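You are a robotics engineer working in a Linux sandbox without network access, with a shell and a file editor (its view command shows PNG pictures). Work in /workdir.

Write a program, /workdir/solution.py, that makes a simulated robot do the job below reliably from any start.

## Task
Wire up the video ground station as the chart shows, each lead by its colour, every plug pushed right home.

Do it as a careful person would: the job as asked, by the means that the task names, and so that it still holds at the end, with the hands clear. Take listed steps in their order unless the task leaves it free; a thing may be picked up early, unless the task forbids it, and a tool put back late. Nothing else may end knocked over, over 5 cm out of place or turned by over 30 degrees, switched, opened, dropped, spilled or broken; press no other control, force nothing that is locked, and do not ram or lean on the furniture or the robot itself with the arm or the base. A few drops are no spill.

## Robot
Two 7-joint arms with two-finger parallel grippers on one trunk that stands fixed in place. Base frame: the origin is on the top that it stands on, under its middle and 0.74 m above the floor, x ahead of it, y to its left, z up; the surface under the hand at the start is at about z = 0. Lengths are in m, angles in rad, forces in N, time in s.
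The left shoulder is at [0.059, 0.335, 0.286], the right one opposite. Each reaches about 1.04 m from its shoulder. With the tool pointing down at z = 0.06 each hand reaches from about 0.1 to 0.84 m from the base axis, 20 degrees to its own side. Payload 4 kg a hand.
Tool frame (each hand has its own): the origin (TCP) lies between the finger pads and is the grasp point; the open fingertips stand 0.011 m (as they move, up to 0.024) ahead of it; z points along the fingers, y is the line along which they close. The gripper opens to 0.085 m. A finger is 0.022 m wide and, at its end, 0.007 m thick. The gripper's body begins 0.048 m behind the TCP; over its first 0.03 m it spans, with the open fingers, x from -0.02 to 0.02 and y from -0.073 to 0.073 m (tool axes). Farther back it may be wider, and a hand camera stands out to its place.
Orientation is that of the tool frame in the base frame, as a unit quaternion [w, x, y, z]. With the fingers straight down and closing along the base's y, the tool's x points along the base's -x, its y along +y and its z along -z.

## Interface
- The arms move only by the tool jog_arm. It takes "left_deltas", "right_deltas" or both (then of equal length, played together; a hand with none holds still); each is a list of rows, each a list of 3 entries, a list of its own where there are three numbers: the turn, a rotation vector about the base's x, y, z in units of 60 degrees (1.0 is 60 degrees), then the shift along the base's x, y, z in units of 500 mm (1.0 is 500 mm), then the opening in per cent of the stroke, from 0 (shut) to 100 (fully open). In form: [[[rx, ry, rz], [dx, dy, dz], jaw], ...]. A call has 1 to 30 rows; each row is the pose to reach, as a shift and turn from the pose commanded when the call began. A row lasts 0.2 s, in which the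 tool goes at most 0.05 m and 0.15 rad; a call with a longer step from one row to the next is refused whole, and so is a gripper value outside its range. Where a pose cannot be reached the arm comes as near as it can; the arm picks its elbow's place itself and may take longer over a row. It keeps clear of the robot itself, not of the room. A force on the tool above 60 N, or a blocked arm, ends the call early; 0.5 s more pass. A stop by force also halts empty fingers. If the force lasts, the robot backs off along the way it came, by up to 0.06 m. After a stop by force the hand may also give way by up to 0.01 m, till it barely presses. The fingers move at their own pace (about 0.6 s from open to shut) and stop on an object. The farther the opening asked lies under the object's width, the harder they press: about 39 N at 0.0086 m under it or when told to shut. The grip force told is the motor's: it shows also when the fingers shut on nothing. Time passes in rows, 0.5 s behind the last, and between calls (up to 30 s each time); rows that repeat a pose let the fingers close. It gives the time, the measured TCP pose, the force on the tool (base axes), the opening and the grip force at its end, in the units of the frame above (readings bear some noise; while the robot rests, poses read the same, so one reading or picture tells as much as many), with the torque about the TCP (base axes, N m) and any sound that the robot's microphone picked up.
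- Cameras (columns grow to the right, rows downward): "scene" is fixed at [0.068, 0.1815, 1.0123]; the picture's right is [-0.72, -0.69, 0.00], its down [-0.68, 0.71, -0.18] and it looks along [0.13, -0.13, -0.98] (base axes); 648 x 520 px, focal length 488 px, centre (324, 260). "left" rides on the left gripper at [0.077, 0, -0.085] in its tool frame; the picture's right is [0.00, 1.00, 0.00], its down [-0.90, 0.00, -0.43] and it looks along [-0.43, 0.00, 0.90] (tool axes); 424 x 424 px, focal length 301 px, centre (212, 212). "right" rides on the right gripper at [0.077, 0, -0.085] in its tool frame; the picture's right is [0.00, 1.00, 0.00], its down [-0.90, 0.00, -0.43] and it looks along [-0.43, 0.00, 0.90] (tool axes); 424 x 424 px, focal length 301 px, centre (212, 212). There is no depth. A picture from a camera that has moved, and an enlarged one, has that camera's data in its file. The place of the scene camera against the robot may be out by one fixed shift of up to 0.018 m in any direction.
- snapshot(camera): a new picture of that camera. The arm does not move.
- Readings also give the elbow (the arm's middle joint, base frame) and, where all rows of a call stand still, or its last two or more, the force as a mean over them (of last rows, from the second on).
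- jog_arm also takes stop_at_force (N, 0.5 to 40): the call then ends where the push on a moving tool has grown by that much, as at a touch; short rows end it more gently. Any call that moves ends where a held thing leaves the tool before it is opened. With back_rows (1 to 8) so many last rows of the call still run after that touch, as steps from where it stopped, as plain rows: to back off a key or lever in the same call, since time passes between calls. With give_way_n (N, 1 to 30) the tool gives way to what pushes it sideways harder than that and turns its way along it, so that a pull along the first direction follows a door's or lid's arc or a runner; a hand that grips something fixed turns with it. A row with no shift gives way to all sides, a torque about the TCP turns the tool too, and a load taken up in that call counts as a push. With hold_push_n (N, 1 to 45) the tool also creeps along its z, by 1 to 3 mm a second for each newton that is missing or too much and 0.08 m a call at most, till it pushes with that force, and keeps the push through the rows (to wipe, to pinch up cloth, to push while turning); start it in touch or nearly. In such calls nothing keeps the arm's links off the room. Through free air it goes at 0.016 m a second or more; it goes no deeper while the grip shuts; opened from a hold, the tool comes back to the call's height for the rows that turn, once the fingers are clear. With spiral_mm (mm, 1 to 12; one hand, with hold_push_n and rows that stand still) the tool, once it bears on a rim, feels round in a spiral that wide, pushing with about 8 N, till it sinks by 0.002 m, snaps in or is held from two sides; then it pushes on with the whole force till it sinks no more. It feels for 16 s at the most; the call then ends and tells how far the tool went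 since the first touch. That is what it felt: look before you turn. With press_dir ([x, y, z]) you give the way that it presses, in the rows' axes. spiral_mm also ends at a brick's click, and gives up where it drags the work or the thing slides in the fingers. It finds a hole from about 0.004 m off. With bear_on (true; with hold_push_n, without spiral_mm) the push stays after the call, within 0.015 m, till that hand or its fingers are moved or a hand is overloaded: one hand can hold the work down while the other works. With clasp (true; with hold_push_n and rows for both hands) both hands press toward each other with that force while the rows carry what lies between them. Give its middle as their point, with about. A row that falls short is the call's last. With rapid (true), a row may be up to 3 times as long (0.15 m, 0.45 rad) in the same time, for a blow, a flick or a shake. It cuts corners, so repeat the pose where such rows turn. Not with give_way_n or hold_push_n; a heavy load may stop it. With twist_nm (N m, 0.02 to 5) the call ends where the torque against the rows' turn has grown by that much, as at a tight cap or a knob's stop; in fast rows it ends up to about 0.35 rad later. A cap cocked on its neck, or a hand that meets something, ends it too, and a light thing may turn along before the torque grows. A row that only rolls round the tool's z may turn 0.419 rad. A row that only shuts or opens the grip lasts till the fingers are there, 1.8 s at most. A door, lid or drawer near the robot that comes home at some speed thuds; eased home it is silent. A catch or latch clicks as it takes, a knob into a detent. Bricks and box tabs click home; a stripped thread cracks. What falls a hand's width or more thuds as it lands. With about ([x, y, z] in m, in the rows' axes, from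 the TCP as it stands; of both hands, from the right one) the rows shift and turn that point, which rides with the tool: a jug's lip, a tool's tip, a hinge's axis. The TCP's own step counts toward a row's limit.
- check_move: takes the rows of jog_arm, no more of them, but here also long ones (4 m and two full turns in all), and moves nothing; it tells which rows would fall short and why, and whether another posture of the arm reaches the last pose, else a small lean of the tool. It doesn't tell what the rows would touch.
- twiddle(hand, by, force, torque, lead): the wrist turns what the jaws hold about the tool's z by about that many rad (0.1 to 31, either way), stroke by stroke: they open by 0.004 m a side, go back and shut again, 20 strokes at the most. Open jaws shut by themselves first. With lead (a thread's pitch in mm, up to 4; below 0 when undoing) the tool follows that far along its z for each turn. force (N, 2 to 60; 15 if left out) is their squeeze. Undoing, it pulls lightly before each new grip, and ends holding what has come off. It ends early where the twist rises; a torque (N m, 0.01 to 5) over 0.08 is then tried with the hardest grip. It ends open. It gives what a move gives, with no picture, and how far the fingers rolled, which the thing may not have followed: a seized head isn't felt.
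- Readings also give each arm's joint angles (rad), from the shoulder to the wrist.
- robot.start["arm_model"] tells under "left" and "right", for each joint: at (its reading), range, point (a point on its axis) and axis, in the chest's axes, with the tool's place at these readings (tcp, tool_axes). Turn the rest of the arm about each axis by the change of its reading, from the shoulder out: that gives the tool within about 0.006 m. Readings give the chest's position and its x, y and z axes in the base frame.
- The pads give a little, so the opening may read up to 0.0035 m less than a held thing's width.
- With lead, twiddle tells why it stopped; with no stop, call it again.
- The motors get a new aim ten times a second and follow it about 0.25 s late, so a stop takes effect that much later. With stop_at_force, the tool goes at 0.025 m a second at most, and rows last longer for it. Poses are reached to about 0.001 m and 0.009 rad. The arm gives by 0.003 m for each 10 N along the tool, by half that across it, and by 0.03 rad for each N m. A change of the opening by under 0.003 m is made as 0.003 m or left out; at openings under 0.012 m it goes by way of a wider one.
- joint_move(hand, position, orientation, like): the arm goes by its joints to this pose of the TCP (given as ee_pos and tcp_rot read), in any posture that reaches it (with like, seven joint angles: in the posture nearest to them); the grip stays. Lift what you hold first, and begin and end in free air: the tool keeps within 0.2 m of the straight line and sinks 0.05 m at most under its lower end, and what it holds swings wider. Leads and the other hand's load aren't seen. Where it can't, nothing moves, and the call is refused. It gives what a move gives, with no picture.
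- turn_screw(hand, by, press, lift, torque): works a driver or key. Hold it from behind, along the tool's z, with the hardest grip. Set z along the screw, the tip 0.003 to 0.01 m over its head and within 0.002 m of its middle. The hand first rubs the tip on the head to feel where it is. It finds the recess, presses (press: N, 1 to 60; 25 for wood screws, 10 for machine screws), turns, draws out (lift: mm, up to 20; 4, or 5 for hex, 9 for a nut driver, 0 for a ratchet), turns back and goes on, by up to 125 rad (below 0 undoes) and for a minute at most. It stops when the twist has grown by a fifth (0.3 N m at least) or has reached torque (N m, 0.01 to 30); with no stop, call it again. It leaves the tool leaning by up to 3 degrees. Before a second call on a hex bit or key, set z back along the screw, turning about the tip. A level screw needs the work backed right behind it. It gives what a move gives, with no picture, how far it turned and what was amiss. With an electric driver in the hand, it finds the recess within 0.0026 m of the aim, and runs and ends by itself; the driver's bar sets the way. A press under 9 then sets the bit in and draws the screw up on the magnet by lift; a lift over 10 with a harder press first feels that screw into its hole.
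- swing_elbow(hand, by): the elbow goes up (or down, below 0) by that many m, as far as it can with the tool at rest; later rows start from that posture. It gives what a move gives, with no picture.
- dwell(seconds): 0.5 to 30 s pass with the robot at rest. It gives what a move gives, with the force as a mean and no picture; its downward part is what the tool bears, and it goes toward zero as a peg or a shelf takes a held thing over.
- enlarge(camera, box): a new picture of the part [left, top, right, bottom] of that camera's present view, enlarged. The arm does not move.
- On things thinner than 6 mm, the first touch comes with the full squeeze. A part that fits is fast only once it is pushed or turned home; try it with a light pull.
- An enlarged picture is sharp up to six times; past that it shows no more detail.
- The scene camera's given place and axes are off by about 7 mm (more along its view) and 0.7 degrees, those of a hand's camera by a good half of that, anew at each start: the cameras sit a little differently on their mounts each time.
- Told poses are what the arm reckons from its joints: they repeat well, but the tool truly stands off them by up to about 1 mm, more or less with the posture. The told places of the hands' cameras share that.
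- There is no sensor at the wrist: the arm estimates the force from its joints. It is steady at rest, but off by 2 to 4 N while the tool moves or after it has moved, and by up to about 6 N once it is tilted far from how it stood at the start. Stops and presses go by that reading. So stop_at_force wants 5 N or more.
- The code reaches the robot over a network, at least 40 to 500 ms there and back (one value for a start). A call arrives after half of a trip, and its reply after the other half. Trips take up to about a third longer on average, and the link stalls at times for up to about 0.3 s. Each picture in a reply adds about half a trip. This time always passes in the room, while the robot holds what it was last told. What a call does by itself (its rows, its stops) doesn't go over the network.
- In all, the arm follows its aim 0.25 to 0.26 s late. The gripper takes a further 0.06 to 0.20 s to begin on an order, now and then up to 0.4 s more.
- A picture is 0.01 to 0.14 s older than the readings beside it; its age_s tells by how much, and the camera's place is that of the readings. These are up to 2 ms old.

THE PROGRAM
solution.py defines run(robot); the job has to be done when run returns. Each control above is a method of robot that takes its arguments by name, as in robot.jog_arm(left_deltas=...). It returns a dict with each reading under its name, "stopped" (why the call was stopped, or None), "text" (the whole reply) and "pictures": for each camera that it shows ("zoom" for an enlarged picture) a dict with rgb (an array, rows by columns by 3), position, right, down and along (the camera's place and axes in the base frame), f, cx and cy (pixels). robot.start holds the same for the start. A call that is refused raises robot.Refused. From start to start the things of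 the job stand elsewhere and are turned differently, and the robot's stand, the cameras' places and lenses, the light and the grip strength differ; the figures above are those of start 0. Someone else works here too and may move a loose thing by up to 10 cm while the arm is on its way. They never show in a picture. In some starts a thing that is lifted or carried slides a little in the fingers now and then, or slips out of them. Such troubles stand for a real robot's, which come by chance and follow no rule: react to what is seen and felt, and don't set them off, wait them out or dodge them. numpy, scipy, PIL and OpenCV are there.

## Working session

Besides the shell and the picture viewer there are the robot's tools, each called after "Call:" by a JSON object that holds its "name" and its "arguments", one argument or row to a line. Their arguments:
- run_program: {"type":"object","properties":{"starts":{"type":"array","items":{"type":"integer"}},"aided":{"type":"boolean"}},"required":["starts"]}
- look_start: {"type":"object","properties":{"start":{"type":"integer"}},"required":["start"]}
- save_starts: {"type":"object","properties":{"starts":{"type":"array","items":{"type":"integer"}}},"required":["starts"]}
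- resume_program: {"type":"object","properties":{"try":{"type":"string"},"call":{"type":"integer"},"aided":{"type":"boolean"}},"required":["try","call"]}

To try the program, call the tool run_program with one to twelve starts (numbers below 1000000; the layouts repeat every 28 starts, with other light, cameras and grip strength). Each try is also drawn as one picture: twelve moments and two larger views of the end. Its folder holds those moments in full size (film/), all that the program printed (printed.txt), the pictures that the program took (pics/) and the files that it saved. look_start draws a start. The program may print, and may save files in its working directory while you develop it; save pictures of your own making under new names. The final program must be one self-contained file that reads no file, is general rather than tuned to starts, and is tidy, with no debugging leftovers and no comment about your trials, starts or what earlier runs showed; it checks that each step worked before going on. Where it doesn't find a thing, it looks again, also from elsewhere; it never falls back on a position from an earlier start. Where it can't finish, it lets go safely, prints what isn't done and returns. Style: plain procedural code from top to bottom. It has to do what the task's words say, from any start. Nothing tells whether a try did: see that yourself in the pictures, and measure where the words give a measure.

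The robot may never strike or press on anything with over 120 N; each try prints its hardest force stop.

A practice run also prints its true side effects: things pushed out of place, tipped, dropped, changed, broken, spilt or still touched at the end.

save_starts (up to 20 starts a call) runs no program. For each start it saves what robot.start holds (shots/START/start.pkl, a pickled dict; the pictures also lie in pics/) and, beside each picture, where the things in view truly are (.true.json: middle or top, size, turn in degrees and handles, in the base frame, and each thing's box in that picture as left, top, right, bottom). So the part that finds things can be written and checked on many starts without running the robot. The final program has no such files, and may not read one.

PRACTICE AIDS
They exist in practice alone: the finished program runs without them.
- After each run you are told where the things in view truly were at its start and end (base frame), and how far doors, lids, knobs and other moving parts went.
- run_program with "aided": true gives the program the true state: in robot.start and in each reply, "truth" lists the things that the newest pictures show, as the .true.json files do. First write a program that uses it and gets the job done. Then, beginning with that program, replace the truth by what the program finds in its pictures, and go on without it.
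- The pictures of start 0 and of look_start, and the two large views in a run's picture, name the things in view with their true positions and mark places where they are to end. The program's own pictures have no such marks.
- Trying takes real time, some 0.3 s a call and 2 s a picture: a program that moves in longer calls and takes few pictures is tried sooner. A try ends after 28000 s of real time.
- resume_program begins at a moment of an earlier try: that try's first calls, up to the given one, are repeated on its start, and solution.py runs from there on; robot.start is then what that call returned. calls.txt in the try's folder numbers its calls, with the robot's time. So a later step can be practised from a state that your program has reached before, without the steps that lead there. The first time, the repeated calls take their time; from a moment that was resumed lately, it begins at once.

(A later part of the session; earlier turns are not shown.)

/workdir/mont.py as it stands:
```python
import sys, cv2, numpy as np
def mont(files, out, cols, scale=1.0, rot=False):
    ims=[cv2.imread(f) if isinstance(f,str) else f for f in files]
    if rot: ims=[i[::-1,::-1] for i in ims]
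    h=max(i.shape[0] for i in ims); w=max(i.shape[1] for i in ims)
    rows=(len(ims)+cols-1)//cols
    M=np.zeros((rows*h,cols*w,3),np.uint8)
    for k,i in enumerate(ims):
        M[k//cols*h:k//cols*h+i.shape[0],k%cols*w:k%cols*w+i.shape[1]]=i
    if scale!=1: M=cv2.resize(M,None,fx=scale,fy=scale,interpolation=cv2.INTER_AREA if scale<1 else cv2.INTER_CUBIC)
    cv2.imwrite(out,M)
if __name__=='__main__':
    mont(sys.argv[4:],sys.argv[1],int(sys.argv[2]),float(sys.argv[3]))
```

View /workdir/v/a.png

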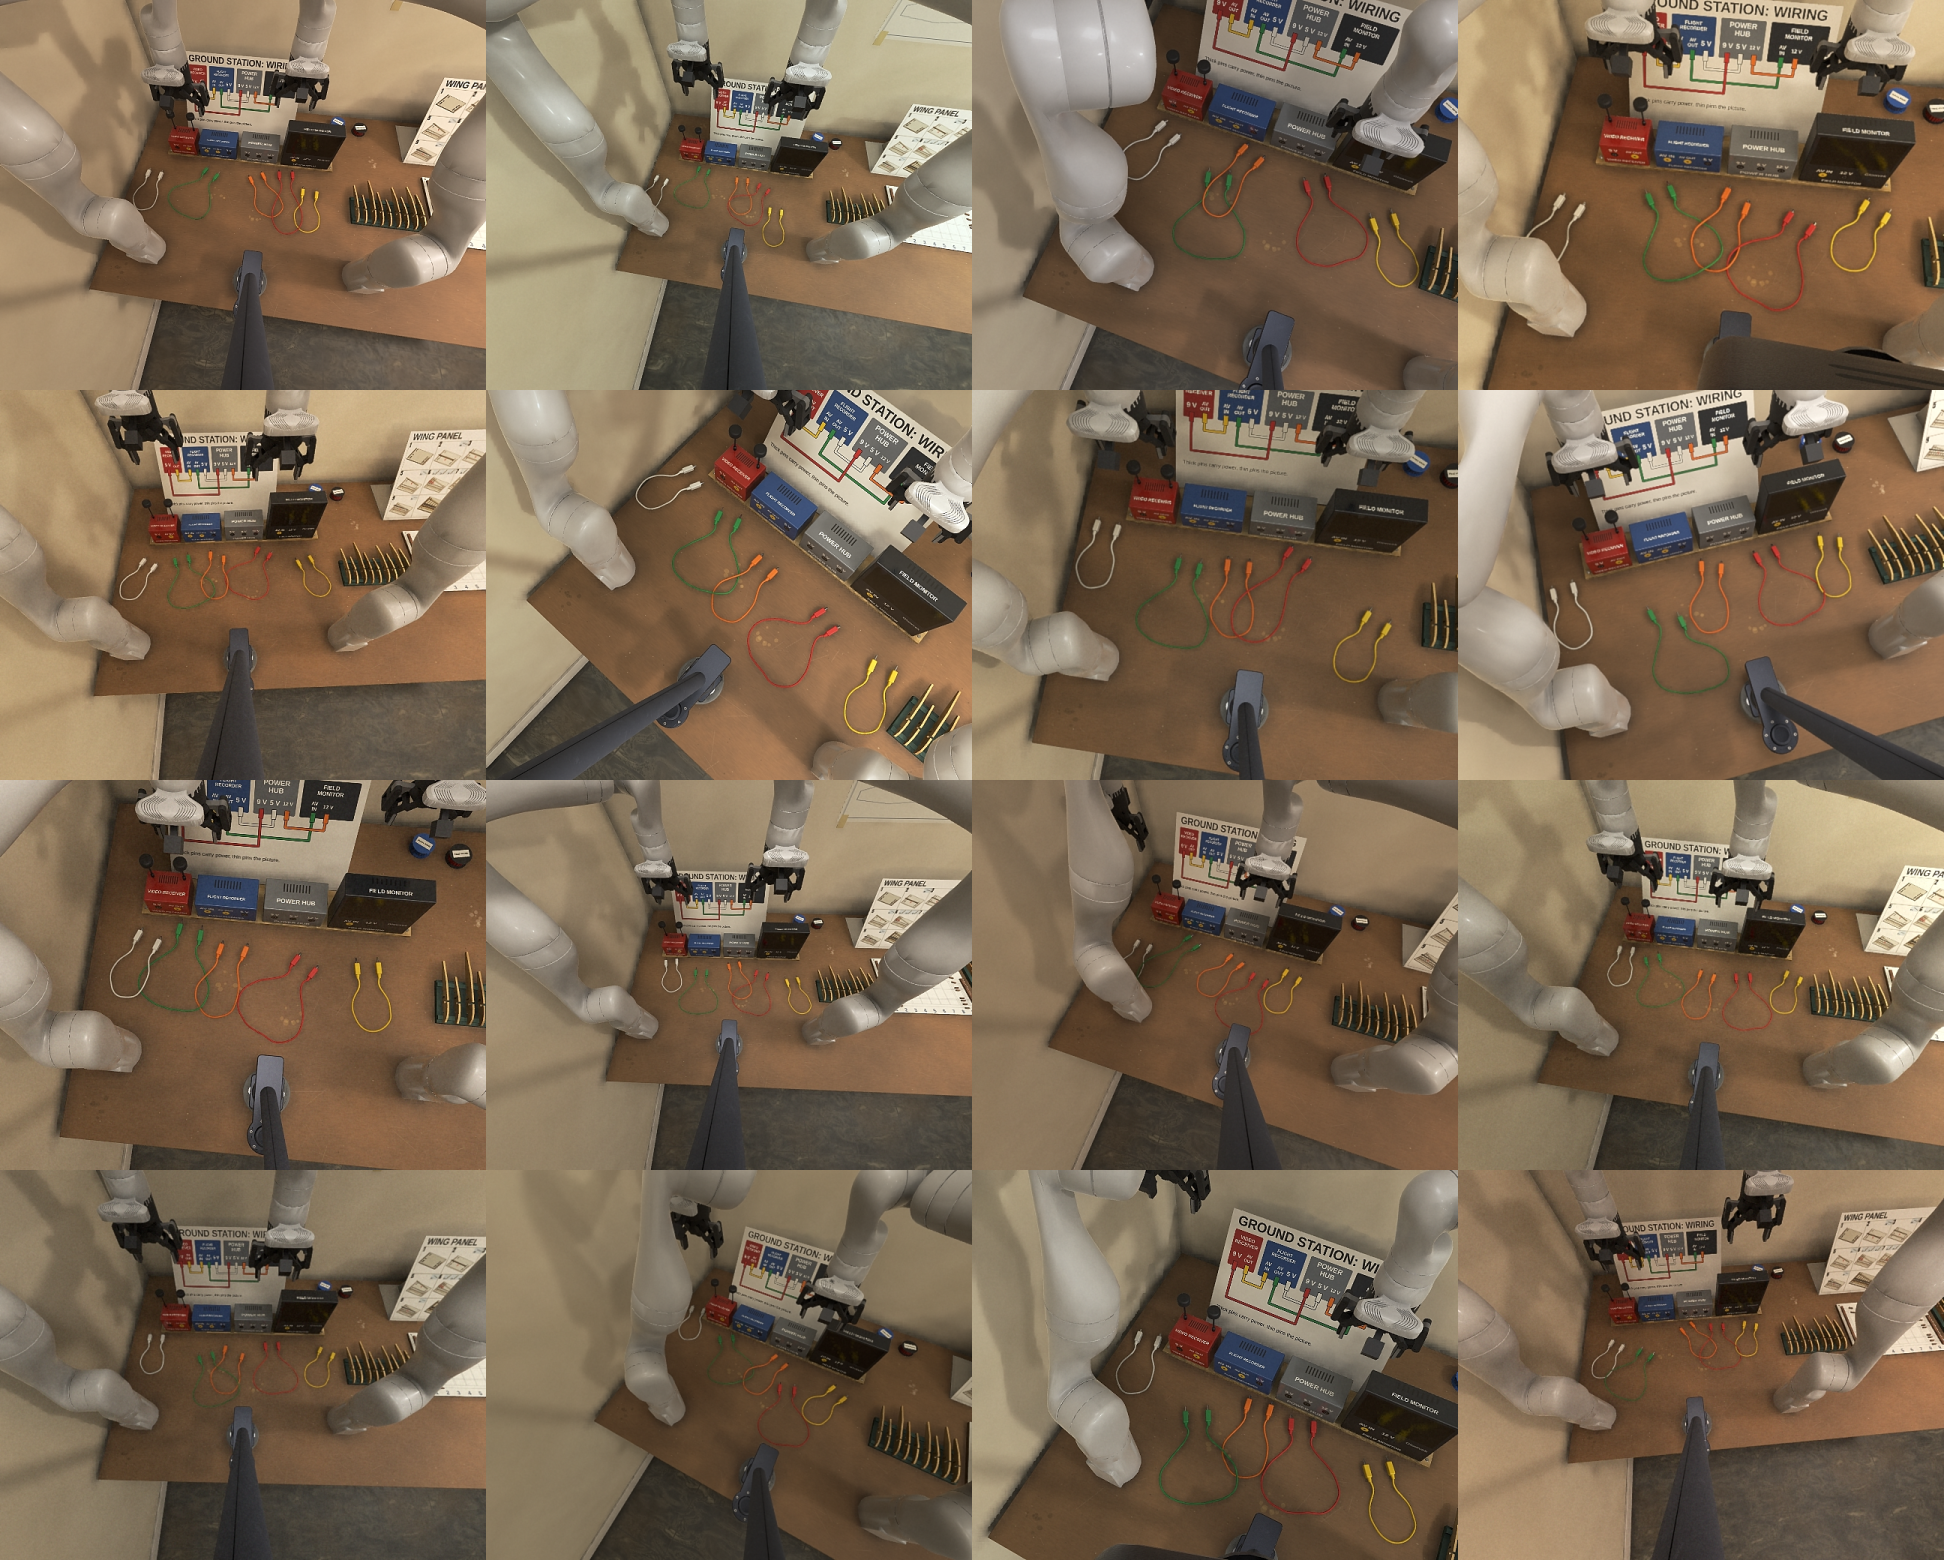

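```bash
cd /workdir; cat > lib0.py <<'E'
import numpy as np, cv2, pickle, time
from scipy.spatial.transform import Rotation as Rot
def quatR(q): return Rot.from_quat([q[1],q[2],q[3],q[0]]).as_matrix()
DOWN=np.diag([-1.,1,-1])
def toolR(yaw,tilt):
    return Rot.from_euler('z',yaw).as_matrix()@Rot.from_euler('y',-tilt).as_matrix()@DOWN
S={}
def go(robot,hand,p,R,jaw,step=0.04,**kw):
    r=S['r']; p0=np.array(r[hand+'_ee_pos']); R0=quatR(r[hand+'_tcp_rot'])
    d=np.array(p)-p0; w=Rot.from_matrix(R@R0.T).as_rotvec()
    n=int(max(1,np.ceil(np.linalg.norm(d)/step),np.ceil(np.linalg.norm(w)/0.13)))
    rows=[[list(w*k/n/(np.pi/3)),list(d*k/n/0.5),jaw] for k in range(1,n+1)]
    t=time.time()
    S['r']=robot.jog_arm(**{hand+'_deltas':rows},**kw)
    r=S['r']
    print('go',hand,np.round(p,4),'->',r[hand+'_ee_pos'],r[hand+'_tcp_rot'],r[hand+'_wrist_force'],r[hand+'_width'],r['stopped'],list(r['pictures']),round(time.time()-t,1))
    return r
E
cat lib0.py > solution.py; cat >> solution.py <<'E'
def run(robot):
    S['r']=robot.start
    print([a for a in dir(robot) if not a.startswith('_')])
    r=go(robot,'left',[0.33,0.22,0.15],toolR(0,0.35),100)
    print(r['text']); print(r.keys())
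    t=time.time();r2=robot.snapshot(camera='left'); print(r2['text'],r2.keys(),time.time()-t)
    r=go(robot,'left',[0.36,0.24,0.06],toolR(0,0.35),100)
    robot.snapshot(camera='left')
    t=time.time();r2=robot.enlarge(camera='left',box=[112,112,312,312]); print(r2['text'],time.time()-t,{k:(v if k!='rgb' else v.shape) for k,v in r2['pictures']['zoom'].items()})
    r=go(robot,'left',[0.36,0.12,0.06],toolR(0,0.35),100)
    robot.snapshot(camera='left')
    r=go(robot,'left',[0.33,0.3,0.2],toolR(0,0.35),100)
    r=go(robot,'right',[0.33,-0.1,0.15],toolR(0,0.35),100)
    robot.snapshot(camera='right')
    r=go(robot,'right',[0.36,-0.12,0.06],toolR(0,0.35),100)
    robot.snapshot(camera='right')
    r=go(robot,'right',[0.36,0.0,0.06],toolR(0,0.35),100)
    robot.snapshot(camera='right')
    r=go(robot,'right',[0.306,-0.006,0.05],toolR(0,0.35),40)
    robot.snapshot(camera='right')
    r2=robot.enlarge(camera='right',box=[112,112,312,312])
    robot.snapshot(camera='scene')
    print(robot.start.get('truth'))
    print(r2.get('truth'))
E
```

```text
(no output)
```

Call:
{"name": "run_program", "arguments": {
  "starts": [0],
  "aided": true
}}

```text
start 0: the program ran to its end; ended at 16 s after 18 calls; force stops 0; side effects: none; picture: runs/003_start0/film.png
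truly, at the start (base frame, m): white power lead middle [0.249, 0.396, 0.003]; white power plug middle [0.339, 0.367, 0.006], turned -123.0 degrees; white power plug middle [0.312, 0.325, 0.006], turned -123.0 degrees; green video lead middle [0.114, 0.078, 0.003]; green video plug middle [0.201, 0.173, 0.006], turned -54.0 degrees; green video plug middle [0.225, 0.121, 0.006], turned -52.0 degrees; orange power lead middle [0.203, -0.017, 0.004]; orange power plug middle [0.306, -0.006, 0.006], turned -95.0 degrees; orange power plug middle [0.298, -0.056, 0.006], turned -101.0 degrees; red power lead middle [0.194, -0.149, 0.002]; red power plug middle [0.316, -0.139, 0.006], turned -94.0 degrees; red power plug middle [0.307, -0.188, 0.006], turned -100.0 degrees; yellow video lead middle [0.262, -0.251, 0.003]; yellow video plug middle [0.358, -0.24, 0.006], turned -99.0 degrees; yellow video plug middle [0.35, -0.29, 0.006], turned -99.0 degrees; wiring chart middle [0.586, 0.06, 0.133], turned -90.0 degrees
truly, at the end (base frame, m): white power lead middle [0.249, 0.396, 0.003]; green video lead middle [0.114, 0.078, 0.003]; green video plug middle [0.201, 0.173, 0.006], turned -54.0 degrees; green video plug middle [0.225, 0.121, 0.006], turned -52.0 degrees; orange power lead middle [0.203, -0.017, 0.004]; orange power plug middle [0.306, -0.006, 0.006], turned -95.0 degrees; orange power plug middle [0.298, -0.056, 0.006], turned -101.0 degrees; red power lead middle [0.194, -0.149, 0.002]; yellow video plug middle [0.358, -0.24, 0.006], turned -99.0 degrees; yellow video plug middle [0.35, -0.29, 0.006], turned -99.0 degrees; wiring chart middle [0.586, 0.06, 0.133], turned -90.0 degrees; wing rib middle [0.258, -0.387, 0.026], turned -90.0 degrees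; wing rib middle [0.24, -0.414, 0.024], turned -90.0 degrees; wing rib middle [0.272, -0.441, 0.027], turned -90.0 degrees
 'corners': [[0.294, 0.337, 0.006], [0.321, 0.379, 0.006], [0.221, 0.44, 0.002], [0.196, 0.39, 0.002]], 'top_z': 0.006}, {'name': 'white power plug', 'centre': [0.339, 0.367, 0.006], 'size': [0.012, 0.012, 0.046], 'yaw': -123.0, 'tilt': 90, 'foot_top_z': [0.0, 0.012]}, {'name': 'white power plug', 'centre': [0.312, 0.325, 0.006], 'size': [0.012, 0.012, 0.046], 'yaw': -123.0, 'tilt': 90, 'foot_top_z': [0.0, 0.012]}, {'name': 'green video lead', 'centre': [0.114, 0.078, 0.003], 'corners': [[0.107, -0.008, 0.002], [0.206, 0.106, 0.006], [0.182, 0.159, 0.006], [0.039, 0.122, 0.002]], 'top_z': 0.006}, {'name': 'green video plug', 'centre': [0.201, 0.173, 0.006], 'size': [0.012, 0.012, 0.051], 'yaw': -54.0, 'tilt': 90, 'foot_top_z': [0.0, 0.012]}, {'name': 'green video plug', 'centre': [0.225, 0.121, 0.006], 'size': [0.012, 0.012, 0.051], 'yaw': -52.0, 'tilt': 90, 'foot_top_z': [0.0, 0.012]}, {'name': 'orange power lead', 'centre': [0.203, -0.017, 0.004], 'corners': [[0.277, -0.052, 0.006], [0.285, -0.004, 0.006], [0.155, 0.016, 0.004], [0.151, -0.047, 0.006]], 'top_z': 0.007}, {'name': 'orange power plug', 'centre': [0.306, -0.006, 0.006], 'size': [0.012, 0.012, 0.046], 'yaw': -95.0, 'tilt': 90, 'foot_top_z': [0.0, 0.012]}, {'name': 'orange power plug', 'centre': [0.298, -0.056, 0.006], 'size': [0.012, 0.012, 0.046], 'yaw': -101.0, 'tilt': 90, 'foot_top_z': [0.0, 0.012]}, {'name': 'red power lead', 'centre': [0.194, -0.149, 0.002], 'corners': [[0.177, -0.225, 0.002], [0.295, -0.138, 0.006], [0.179, -0.067, 0.002], [0.124, -0.185, 0.002]], 'top_z': 0.006}, {'name': 'red power plug', 'centre': [0.316, -0.139, 0.006], 'size': [0.012, 0.012, 0.046], 'yaw': -94.0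, 'tilt': 90, 'foot_top_z': [0.0, 0.012]}, {'name': 'red power plug', 'centre': [0.307, -0.188, 0.006], 'size': [0.012, 0.012, 0.046], 'yaw': -100.0, 'tilt': 90, 'foot_top_z': [0.0, 0.012]}, {'name': 'yellow video lead', 'centre': [0.262, -0.251, 0.003], 'corners': [[0.327, -0.286, 0.006], [0.335, -0.237, 0.006], [0.221, -0.219, 0.002], [0.217, -0.276, 0.002]], 'top_z': 0.006}, {'name': 'yellow video plug', 'centre': [0.358, -0.24, 0.006], 'size': [0.012, 0.012, 0.051], 'yaw': -99.0, 'tilt': 90, 'foot_top_z': [0.0, 0.012]}, {'name': 'yellow video plug', 'centre': [0.35, -0.29, 0.006], 'size': [0.012, 0.012, 0.051], 'yaw': -99.0, 'tilt': 90, 'foot_top_z': [0.0, 0.012]}, {'name': 'wiring chart', 'centre': [0.586, 0.06, 0.133], 'size': [0.42, 0.193, 0.265], 'yaw': -90.0, 'tilt': 0, 'foot_top_z': [0.0, 0.265]}]
```

```bash
cd /workdir; ls -R runs; cut -c1-400 runs/003_start0/printed.txt; cat runs/003_start0/calls.txt | cut -c1-200
```

```text
runs:
003_start0

runs/003_start0:
calls.txt
film
film.png
pics
printed.txt
solution.py

runs/003_start0/film:
00_0s.png
01_0s.png
02_5s.png
03_5s.png
04_11s.png
05_11s.png
06_16s.png
07_16s.png
08_16s.png
09_16s.png
10_16s.png
11_16s.png

runs/003_start0/pics:
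000_left.json
000_left.png
000_right.json
000_right.png
000_scene.json
000_scene.png
002_left.json
002_left.png
005_left.json
005_left.png
006_zoom.json
006_zoom.png
008_left.json
008_left.png
012_right.json
012_right.png
014_right.json
014_right.png
016_right.json
016_right.png
018_right.json
018_right.png
019_zoom.json
019_zoom.png
021_scene.json
021_scene.png
['Refused', 'start']
go left [0.33 0.22 0.15] -> [0.3303, 0.2203, 0.15] [0.171, -0.002, 0.985, 0.0] [0.5, -1.2, -0.3] 0.0853 None [] 1.3
t: 2.4
left_ee_pos: [0.3303, 0.2203, 0.15]
left_tcp_rot: [0.171, -0.002, 0.985, 0.0]
left_wrist_force: [0.5, -1.2, -0.3]
left_ft_torque: [0.0, 0.06, 0.15]
left_width: 0.0853
left_finger_force: 0.1
left_joint angles: [0.19, 0.086, -0.41, 2.489, 0.686, 0.36, 1.922]
left_elbow: [0.094, 0.3289, 0.7052]
right_ee_pos: [0.3573, -0.1168, 0.3583]
right_tcp_rot: [0.0, 0.001, 1.0, 0.001]
right_wrist_force: [-0.3, -0.4, 0.3]
right_ft_torque: [0.03, -0.03, -0.01]
right_width: 0.0853
right_finger_force: 0.0
right_joint angles: [0.274, 0.148, -0.405, 1.545, 0.058, 1.459, 2.457]
right_elbow: [0.1191, -0.3192, 0.7022]
left joints allow a turn about the tool's z of: [1.222, -5.061]
chest position: [-0.0, 0.0, 0.2858]
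chest axes: [[1.0, 0.0, 0.0], [0.0, 1.0, 0.0], [0.0, 0.0, 1.0]]
dict_keys(['stopped', 'text', 't', 'left_ee_pos', 'left_tcp_rot', 'left_wrist_force', 'left_ft_torque', 'left_width', 'left_finger_force', 'left_joint angles', 'left_elbow', 'right_ee_pos', 'right_tcp_rot', 'right_wrist_force', 'right_ft_torque', 'right_width', 'right_finger_force', 'right_joint angles', 'right_elbow', "left joints allow a turn about the tool's z of", 'chest position', 'chest axes
taken dict_keys(['stopped', 'text', 'taken', 'truth', 'pictures']) 0.7890424728393555
go left [0.36 0.24 0.06] -> [0.3312, 0.22, 0.153] [0.177, 0.002, 0.984, 0.004] [-0.9, -0.5, -0.1] 0.0853 stopped in row 1 (left hand): the arm was blocked (upper arm on something outside); the commanded pose is now the measured one [] 1.7
2.12 times; it has an f, cx and cy of its own 0.6009087562561035 {'position': array([0.2297, 0.2206, 0.2053]), 'right': array([0.0026, 1.    , 0.0066]), 'down': array([ 0.696 , -0.0066,  0.718 ]), 'along': array([ 0.718 ,  0.0028, -0.696 ]), 'f': 638.8, 'cx': 212.0, 'cy': 212.0, 'age_s': 0.054, 'rgb': (424, 424, 3)}
go left [0.36 0.12 0.06] -> [0.3599, 0.1199, 0.0584] [0.175, -0.002, 0.984, 0.0] [-1.7, 1.4, 0.5] 0.0853 None [] 1.0
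go left [0.33 0.3  0.2 ] -> [0.3408, 0.2241, 0.1433] [0.176, 0.004, 0.984, -0.002] [-0.1, -0.2, 0.9] 0.0853 stopped in row 5 (left hand): the arm was blocked; the commanded pose is now the measured one [] 1.2
go right [ 0.33 -0.1   0.15] -> [0.3301, -0.0995, 0.1505] [0.172, 0.001, 0.985, 0.0] [-0.7, 2.0, -0.4] 0.0853 None [] 1.2
go right [ 0.36 -0.12  0.06] -> [0.3603, -0.1209, 0.0598] [0.175, -0.002, 0.985, 0.0] [-0.6, 1.3, 0.5] 0.0853 None [] 0.9
go right [0.36 0.   0.06] -> [0.3593, 0.0008, 0.0596] [0.175, -0.001, 0.984, -0.001] [-1.2, 0.9, -0.8] 0.0853 None [] 1.0
go right [ 0.306 -0.006  0.05 ] -> [0.3064, -0.0063, 0.0503] [0.175, 0.003, 0.985, -0.001] [-1.0, 1.3, 0.0] 0.0343 None [] 0.8
[{'name': 'white power lead', 'centre': [0.249, 0.396, 0.003], 'corners': [[0.294, 0.337, 0.006], [0.321, 0.379, 0.006], [0.221, 0.44, 0.002], [0.196, 0.39, 0.002]], 'top_z': 0.006}, {'name': 'white power plug', 'centre': [0.339, 0.367, 0.006], 'size': [0.012, 0.012, 0.046], 'yaw': -123.0, 'tilt': 90, 'foot_top_z': [0.0, 0.012]}, {'name': 'white power plug', 'centre': [0.312, 0.325, 0.006], 'size'
[{'name': 'white power lead', 'centre': [0.249, 0.396, 0.003], 'corners': [[0.294, 0.337, 0.006], [0.321, 0.379, 0.006], [0.221, 0.44, 0.002], [0.196, 0.39, 0.002]], 'top_z': 0.006}, {'name': 'white power plug', 'centre': [0.339, 0.367, 0.006], 'size': [0.012, 0.012, 0.046], 'yaw': -123.0, 'tilt': 90, 'foot_top_z': [0.0, 0.012]}, {'name': 'white power plug', 'centre': [0.312, 0.325, 0.006], 'size'
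1 2.4 s jog_arm
2 2.5 s snapshot
3 5.3 s jog_arm
4 5.4 s snapshot
5 5.5 s enlarge
6 7.2 s jog_arm
7 7.3 s snapshot
8 9.1 s jog_arm
9 11.1 s jog_arm
10 11.2 s snapshot
11 12.7 s jog_arm
12 12.8 s snapshot
13 14.3 s jog_arm
14 14.4 s snapshot
15 16.0 s jog_arm
16 16.1 s snapshot
17 16.2 s enlarge
18 16.4 s snapshot
```

View /workdir/runs/003_start0/film.png

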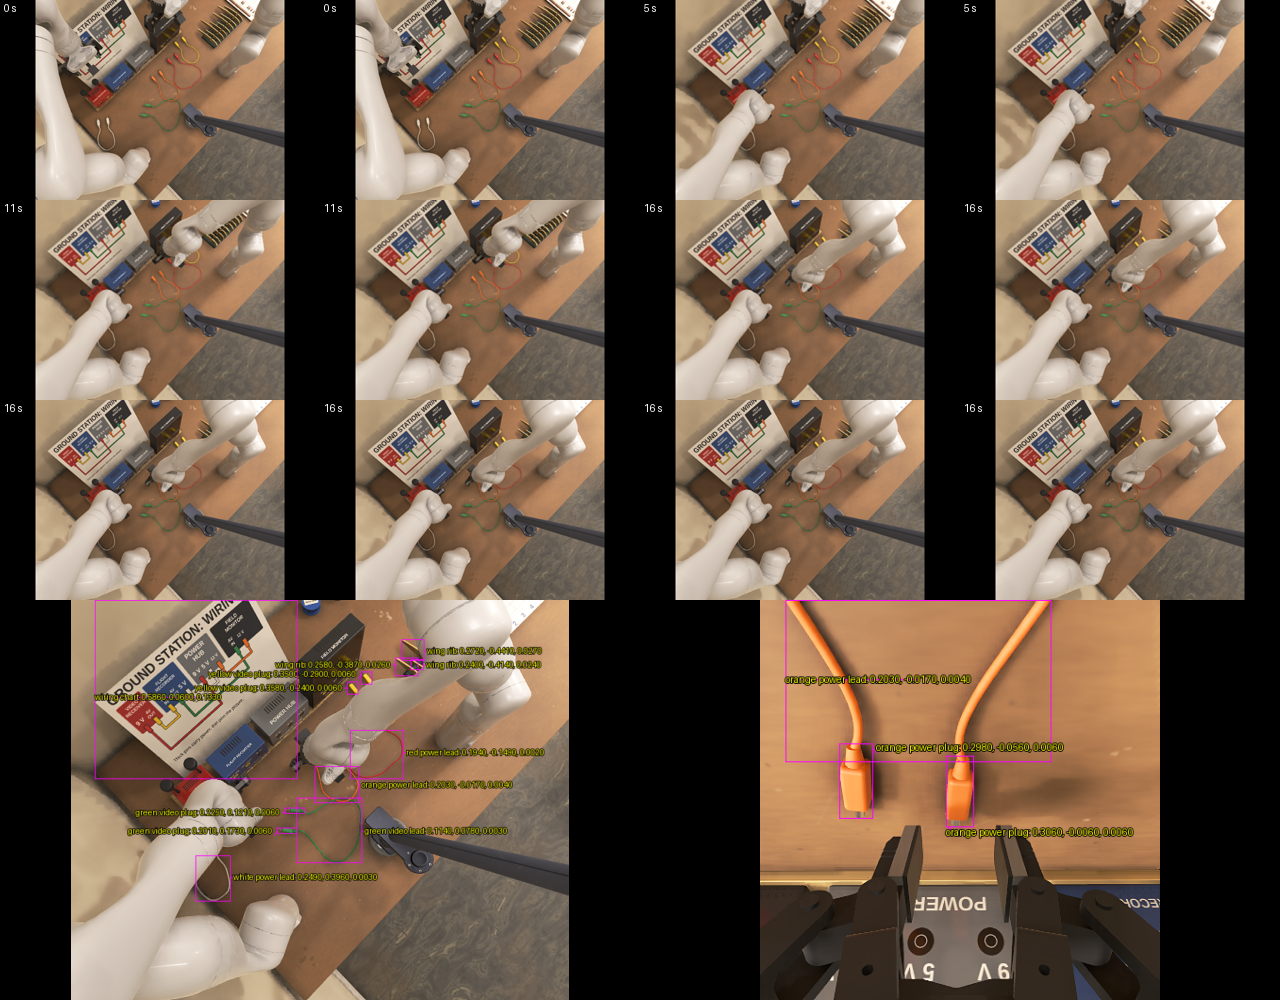

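```bash
cd /workdir; p=runs/003_start0/pics; python3 - <<'E'
from mont import mont
p='runs/003_start0/pics/'
mont([p+x+'.png' for x in '002_left 006_zoom 008_left 012_right 014_right 016_right 018_right 019_zoom'.split()],'v/a.png',4,1.15,rot=True)
E
```

```text
(no output)
```

View /workdir/v/a.png

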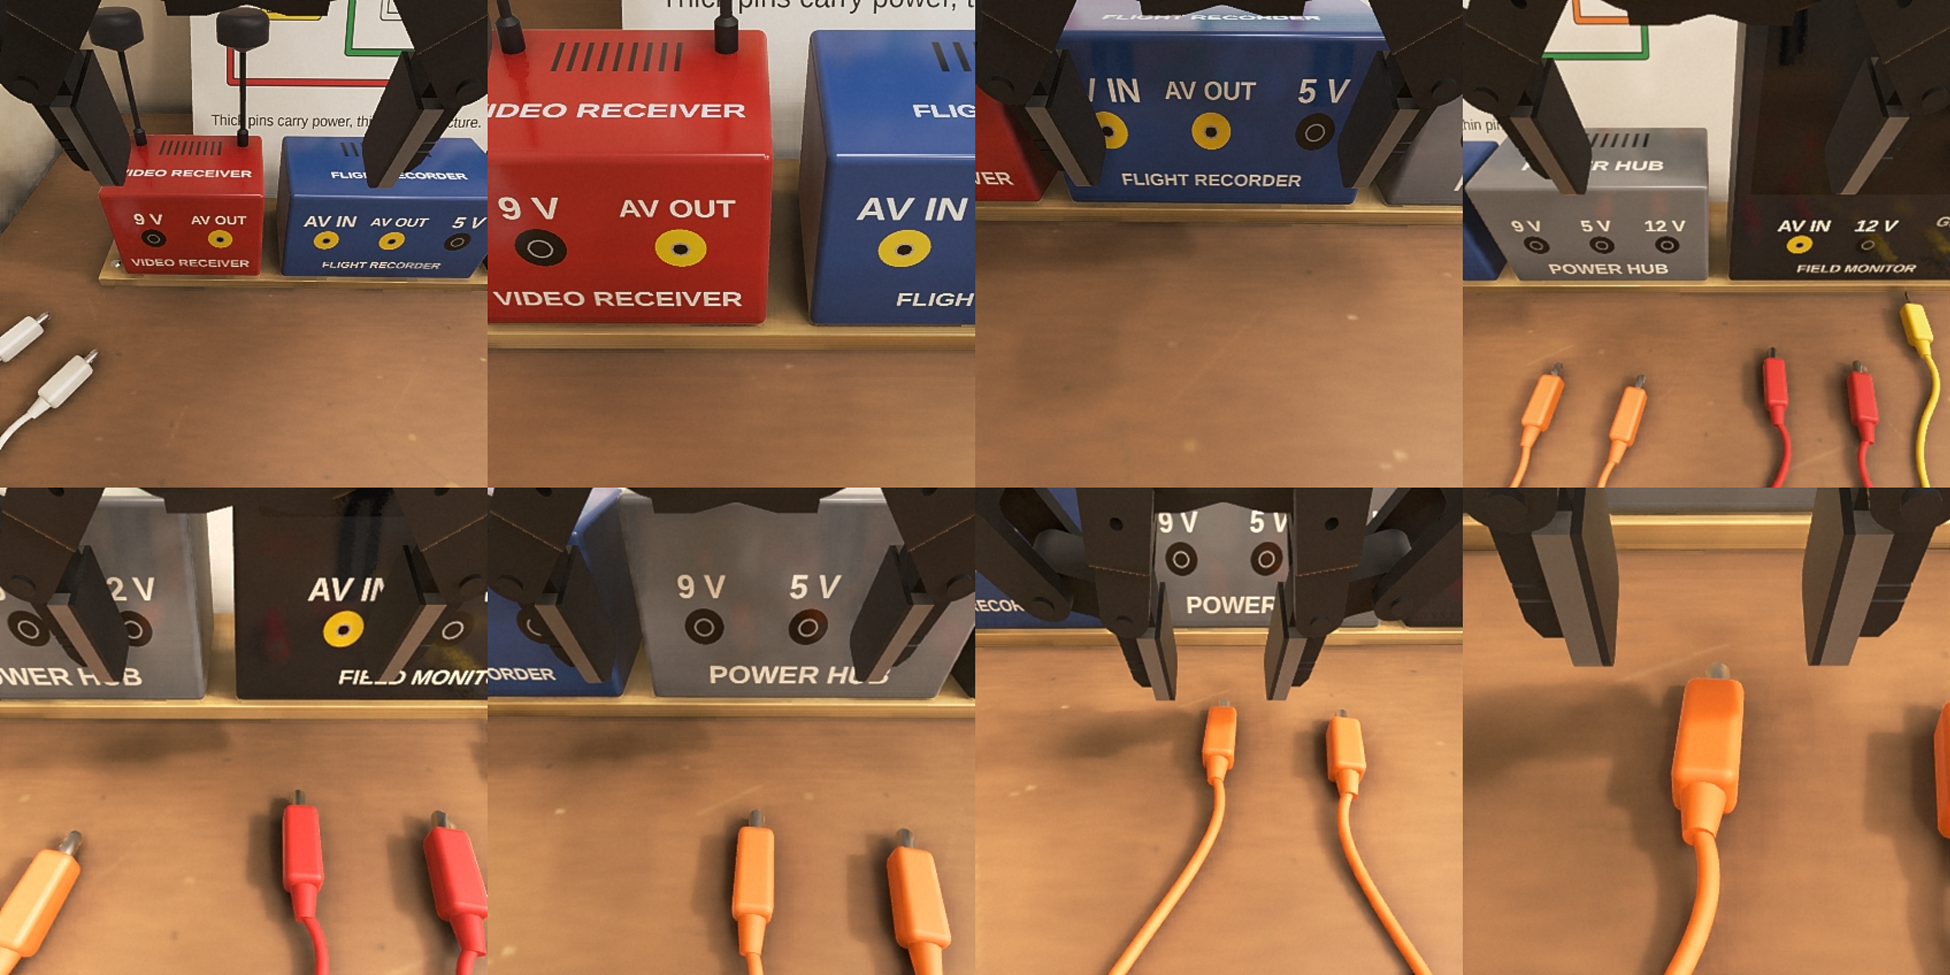

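```bash
cd /workdir; cat > dev.py <<'E'
import json,cv2,numpy as np,pickle
def load(p):
    p=p.replace('.png','')
    d=json.load(open(p+'.json'))
    for k in ('position','right','down','along'): d[k]=np.array(d[k])
    d['rgb']=cv2.imread(p+'.png')[:,:,::-1].copy()
    return d
def ray(c,u,v):
    return c['along']+c['right']*(u-c['cx'])/c['f']+c['down']*(v-c['cy'])/c['f']
def proj(c,P):
    d=np.asarray(P)-c['position']
    z=d@c['along']
    return np.stack([c['cx']+c['f']*(d@c['right'])/z,c['cy']+c['f']*(d@c['down'])/z],-1)
def ortho(c,o,ex,ey,w,h):
    X,Y=np.meshgrid(np.arange(w),np.arange(h))
    P=np.array(o)+X[...,None]*np.array(ex)+Y[...,None]*np.array(ey)
    uv=(proj(c,P)-0.5).astype(np.float32)
    return cv2.remap(c['rgb'],uv[...,0],uv[...,1],cv2.INTER_CUBIC)
def save(p,im): cv2.imwrite(p,np.ascontiguousarray(im[:,:,::-1]))
E
python3 - <<'E'
from dev import *
from mont import mont
ims=[]
for s in [1,4,5,10,11,26]:
    c=load(f'shots/{s}/pics/000_scene')
    im=ortho(c,[0.75,0.65,0],[0,-0.00125,0],[-0.00125,0,0],960,640).copy()
    for y in np.arange(-0.5,0.65,0.1):
        u=int((0.65-y)/0.00125); cv2.line(im,(u,0),(u,640),(0,255,255),1); cv2.putText(im,f'{y:.1f}',(u,630),0,0.5,(0,255,255))
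    for x in np.arange(0,0.75,0.1):
        v=int((0.75-x)/0.00125); cv2.line(im,(0,v),(960,v),(0,255,255),1); cv2.putText(im,f'{x:.1f}',(0,v),0,0.5,(0,255,255))
    ims.append(im[:,:,::-1])
mont(ims,'v/a.png',2)
E
```

```text
(no output)
```

View /workdir/v/a.png

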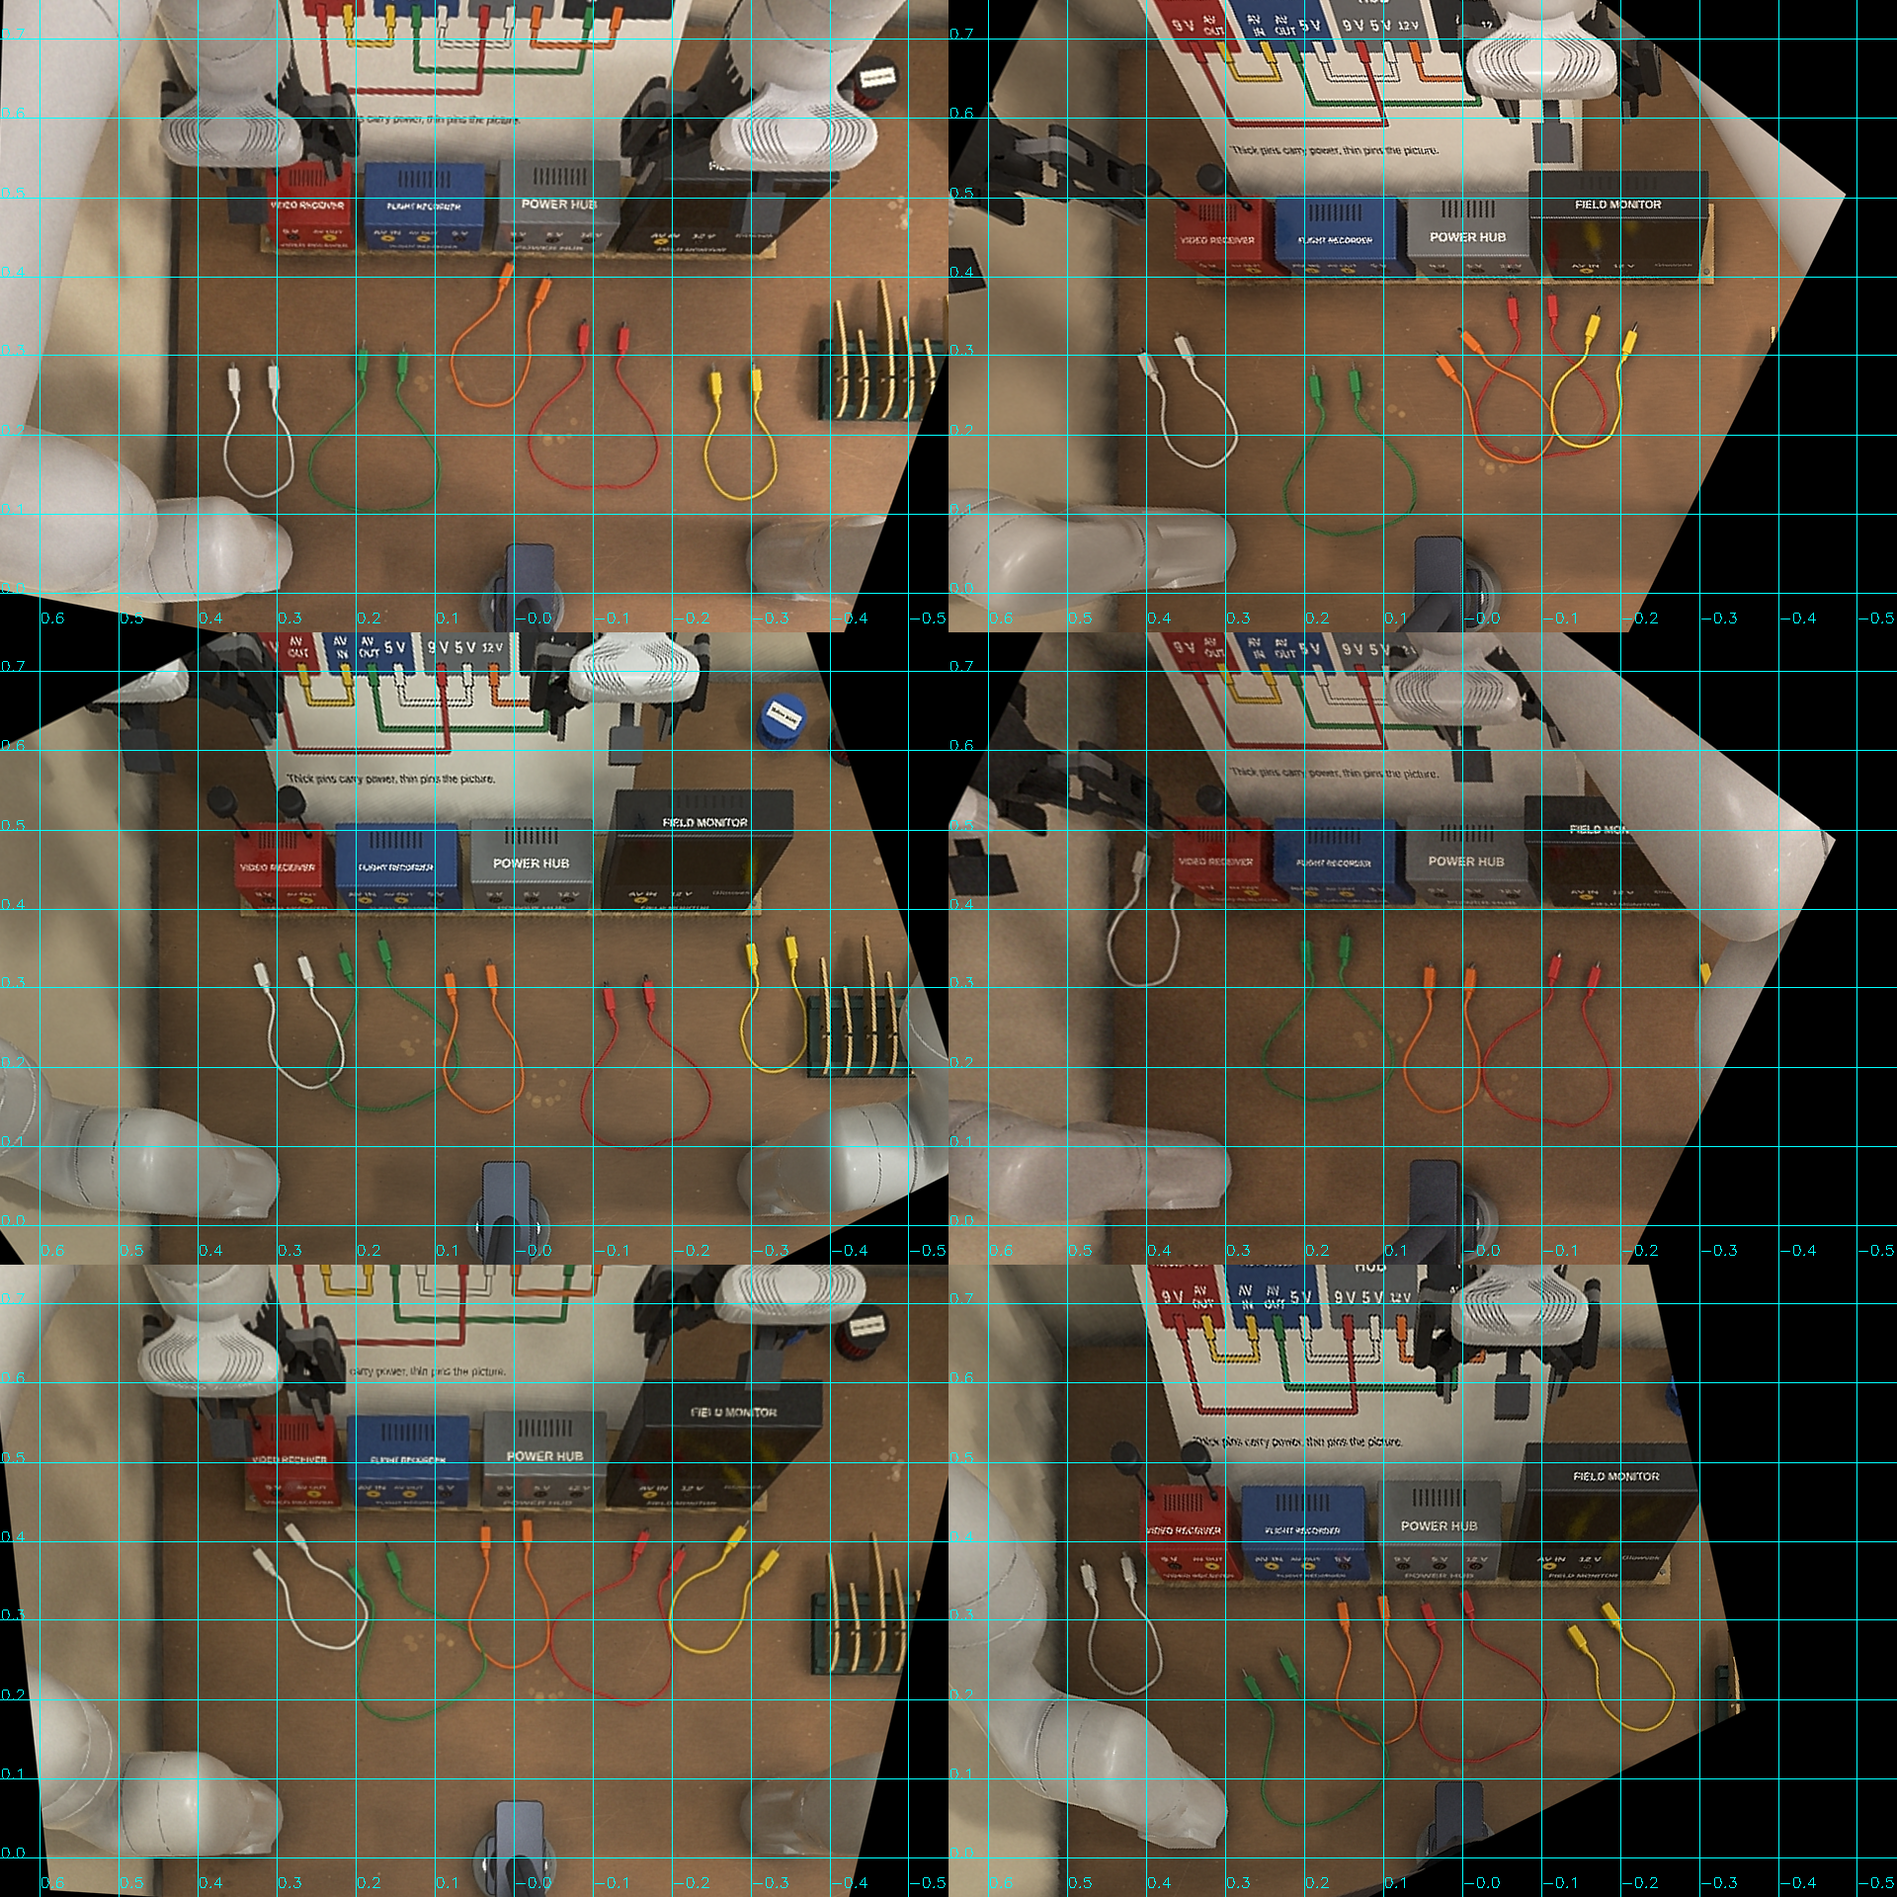

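```bash
cd /workdir; sed -i "s/r\['stopped'\],list(r\['pictures'\]),round/r['stopped'],r[hand+'_joint angles'],r[hand+'_elbow'],round/" lib0.py; cat lib0.py > solution.py; cat >> solution.py <<'E'
def run(robot):
    S['r']=robot.start
    r=go(robot,'left',[0.40,0.30,0.40],toolR(0,0.0),100)
    for y in [-0.17,-0.1,-0.02,0.06,0.14,0.22,0.27]:
        r=go(robot,'right',[0.37,y,0.12] if y>-0.15 else [0.375,y,0.2],toolR(0,0.2),100)
        robot.snapshot(camera='right')
    r=go(robot,'right',[0.30,0.2,0.25],toolR(1.2,0.6),100)
    robot.snapshot(camera='right')
    r=go(robot,'right',[0.25,0.15,0.3],toolR(1.57,1.2),100)
    robot.snapshot(camera='right')
    r=go(robot,'right',[0.30,0.2,0.25],toolR(0,0.3),100)
    for y in [0.27,0.21,0.13,0.05,-0.02,-0.10,-0.15]:
        r=go(robot,'right',[0.365,y,0.075],toolR(0,0.35 if y>-0.12 else 0.25),100)
        robot.snapshot(camera='right')
    r=go(robot,'right',[0.30,0.0,0.15],toolR(0,0.35),100)
    r=go(robot,'right',[0.36,0.02,0.06],toolR(0,0.35),100)
    robot.enlarge(camera='right',box=[130,30,300,200])
    robot.enlarge(camera='right',box=[62,30,232,200])
    r=go(robot,'right',[0.31,-0.006,0.10],toolR(0,0.35),100)
    r=go(robot,'right',[0.31,-0.006,0.10],toolR(1.4,0.35),100)
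    r=go(robot,'right',[0.305,0.04,0.04],toolR(1.4,0.35),100)
    robot.snapshot(camera='right')
    robot.enlarge(camera='right',box=[112,20,312,220])
    r=go(robot,'right',[0.34,0.04,0.15],toolR(0,0.35),15)
    robot.snapshot(camera='right')
    print(robot.check_move(left_deltas=[[[0,-0.3,0],[-0.1,0,-0.6],100]]))
E
```

```text
(no output)
```

Call:
{"name": "run_program", "arguments": {
  "starts": [0]
}}

```text
start 0: the program ran to its end; ended at 40 s after 46 calls; force stops 0; side effects: none; picture: runs/004_start0/film.png
truly, at the start (base frame, m): white power lead middle [0.249, 0.396, 0.003]; white power plug middle [0.339, 0.367, 0.006], turned -123.0 degrees; white power plug middle [0.312, 0.325, 0.006], turned -123.0 degrees; green video lead middle [0.114, 0.078, 0.003]; green video plug middle [0.201, 0.173, 0.006], turned -54.0 degrees; green video plug middle [0.225, 0.121, 0.006], turned -52.0 degrees; orange power lead middle [0.203, -0.017, 0.004]; orange power plug middle [0.306, -0.006, 0.006], turned -95.0 degrees; orange power plug middle [0.298, -0.056, 0.006], turned -101.0 degrees; red power lead middle [0.194, -0.149, 0.002]; red power plug middle [0.316, -0.139, 0.006], turned -94.0 degrees; red power plug middle [0.307, -0.188, 0.006], turned -100.0 degrees; yellow video lead middle [0.262, -0.251, 0.003]; yellow video plug middle [0.358, -0.24, 0.006], turned -99.0 degrees; yellow video plug middle [0.35, -0.29, 0.006], turned -99.0 degrees; wiring chart middle [0.586, 0.06, 0.133], turned -90.0 degrees
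truly, at the end (base frame, m): white power lead middle [0.249, 0.396, 0.003]; white power plug middle [0.339, 0.367, 0.006], turned -123.0 degrees; white power plug middle [0.312, 0.325, 0.006], turned -123.0 degrees; green video lead middle [0.114, 0.078, 0.003]; green video plug middle [0.201, 0.173, 0.006], turned -54.0 degrees; green video plug middle [0.225, 0.121, 0.006], turned -52.0 degrees; orange power lead middle [0.203, -0.017, 0.004]; orange power plug middle [0.306, -0.006, 0.006], turned -95.0 degrees; orange power plug middle [0.298, -0.056, 0.006], turned -101.0 degrees; red power lead middle [0.194, -0.149, 0.002]; yellow video lead middle [0.262, -0.251, 0.003]; wiring chart middle [0.586, 0.06, 0.133], turned -90.0 degrees
t [0.365 0.05  0.075] -> [0.3651, 0.0505, 0.0745] [0.174, 0.002, 0.985, -0.001] [-0.7, 0.4, 0.0] 0.0853 None [1.639, 0.778, 0.846, 1.916, -0.552, 0.51, 2.59] [0.0471, -0.0309, 0.582] 0.8
go right [ 0.365 -0.02   0.075] -> [0.3651, -0.0205, 0.0749] [0.174, -0.002, 0.985, -0.001] [-1.4, 1.4, -0.7] 0.0853 None [1.541, 0.658, 0.775, 2.121, -0.518, 0.337, 2.691] [0.075, -0.0689, 0.6161] 0.6
go right [ 0.365 -0.1    0.075] -> [0.3653, -0.0997, 0.0753] [0.174, 0.001, 0.985, 0.0] [-0.8, 0.7, -0.4] 0.0853 None [1.312, 0.527, 0.614, 2.318, -0.33, 0.138, 2.66] [0.121, -0.124, 0.6482] 0.6
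go right [ 0.365 -0.15   0.075] -> [0.3615, -0.1482, 0.0753] [0.137, -0.007, 0.991, -0.007] [-11.5, 7.4, 0.3] 0.0853 None [1.059, 0.456, 0.463, 2.365, -0.136, 0.152, 2.63] [0.1569, -0.1691, 0.662] 0.6
go right [0.3  0.   0.15] -> [0.3038, -0.0017, 0.1497] [0.16, 0.006, 0.987, 0.007] [-0.7, 0.2, -0.7] 0.0853 None [1.719, 0.428, 0.764, 2.08, -0.044, 0.562, 2.136] [0.0412, -0.1531, 0.6669] 1.1
go right [0.36 0.02 0.06] -> [0.3598, 0.0193, 0.0596] [0.176, 0.003, 0.984, -0.001] [0.7, 1.3, -0.1] 0.0853 None [1.457, 0.684, 0.565, 2.025, -0.127, 0.332, 2.217] [0.097, -0.0641, 0.61] 1.2
go right [ 0.31  -0.006  0.1  ] -> [0.3102, -0.0059, 0.0999] [0.173, -0.002, 0.985, 0.001] [-1.8, 1.5, -0.5] 0.0853 None [1.653, 0.543, 0.696, 2.145, -0.098, 0.386, 2.171] [0.049, -0.1091, 0.644] 0.6
go right [ 0.31  -0.006  0.1  ] -> [0.3097, -0.0054, 0.1002] [0.136, -0.634, 0.753, 0.112] [-0.9, 0.2, 1.9] 0.0853 None [0.227, 0.539, -0.712, 2.218, 0.686, 0.243, 3.081] [0.2691, -0.2889, 0.6491] 1.4
go right [0.305 0.04  0.04 ] -> [0.3053, 0.0393, 0.0398] [0.129, -0.635, 0.753, 0.112] [-3.2, -0.8, 2.1] 0.0853 None [0.581, 0.668, -0.38, 2.164, 0.784, 0.07, 2.918] [0.28, -0.1932, 0.618] 1.1
go right [0.34 0.04 0.15] -> [0.3399, 0.0402, 0.1511] [0.175, 0.0, 0.984, -0.002] [-0.6, 0.2, 0.7] 0.0127 None [1.244, 0.459, 0.154, 1.899, 0.405, 0.672, 1.726] [0.1249, -0.1551, 0.6631] 1.8
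{'stopped': None, 'text': 'left hand would fall short: row 1 (row 1: joint 4 at its end (1 is at the shoulder); short by 0.016 m and 0.017 rad; no clear posture reaches the last pose from here; it does with the tool turned by [-0.175, 0.192, -0.052] rad about the base axes)', 'left hand would fall short': 'row 1 (row 1: joint 4 at its end (1 is at the shoulder); short by 0.016 m and 0.017 rad; no clear posture reaches the last pose from here; it does with the tool turned by [-0.175, 0.192, -0.052] rad about the base axes)', 'pictures': {}}
```

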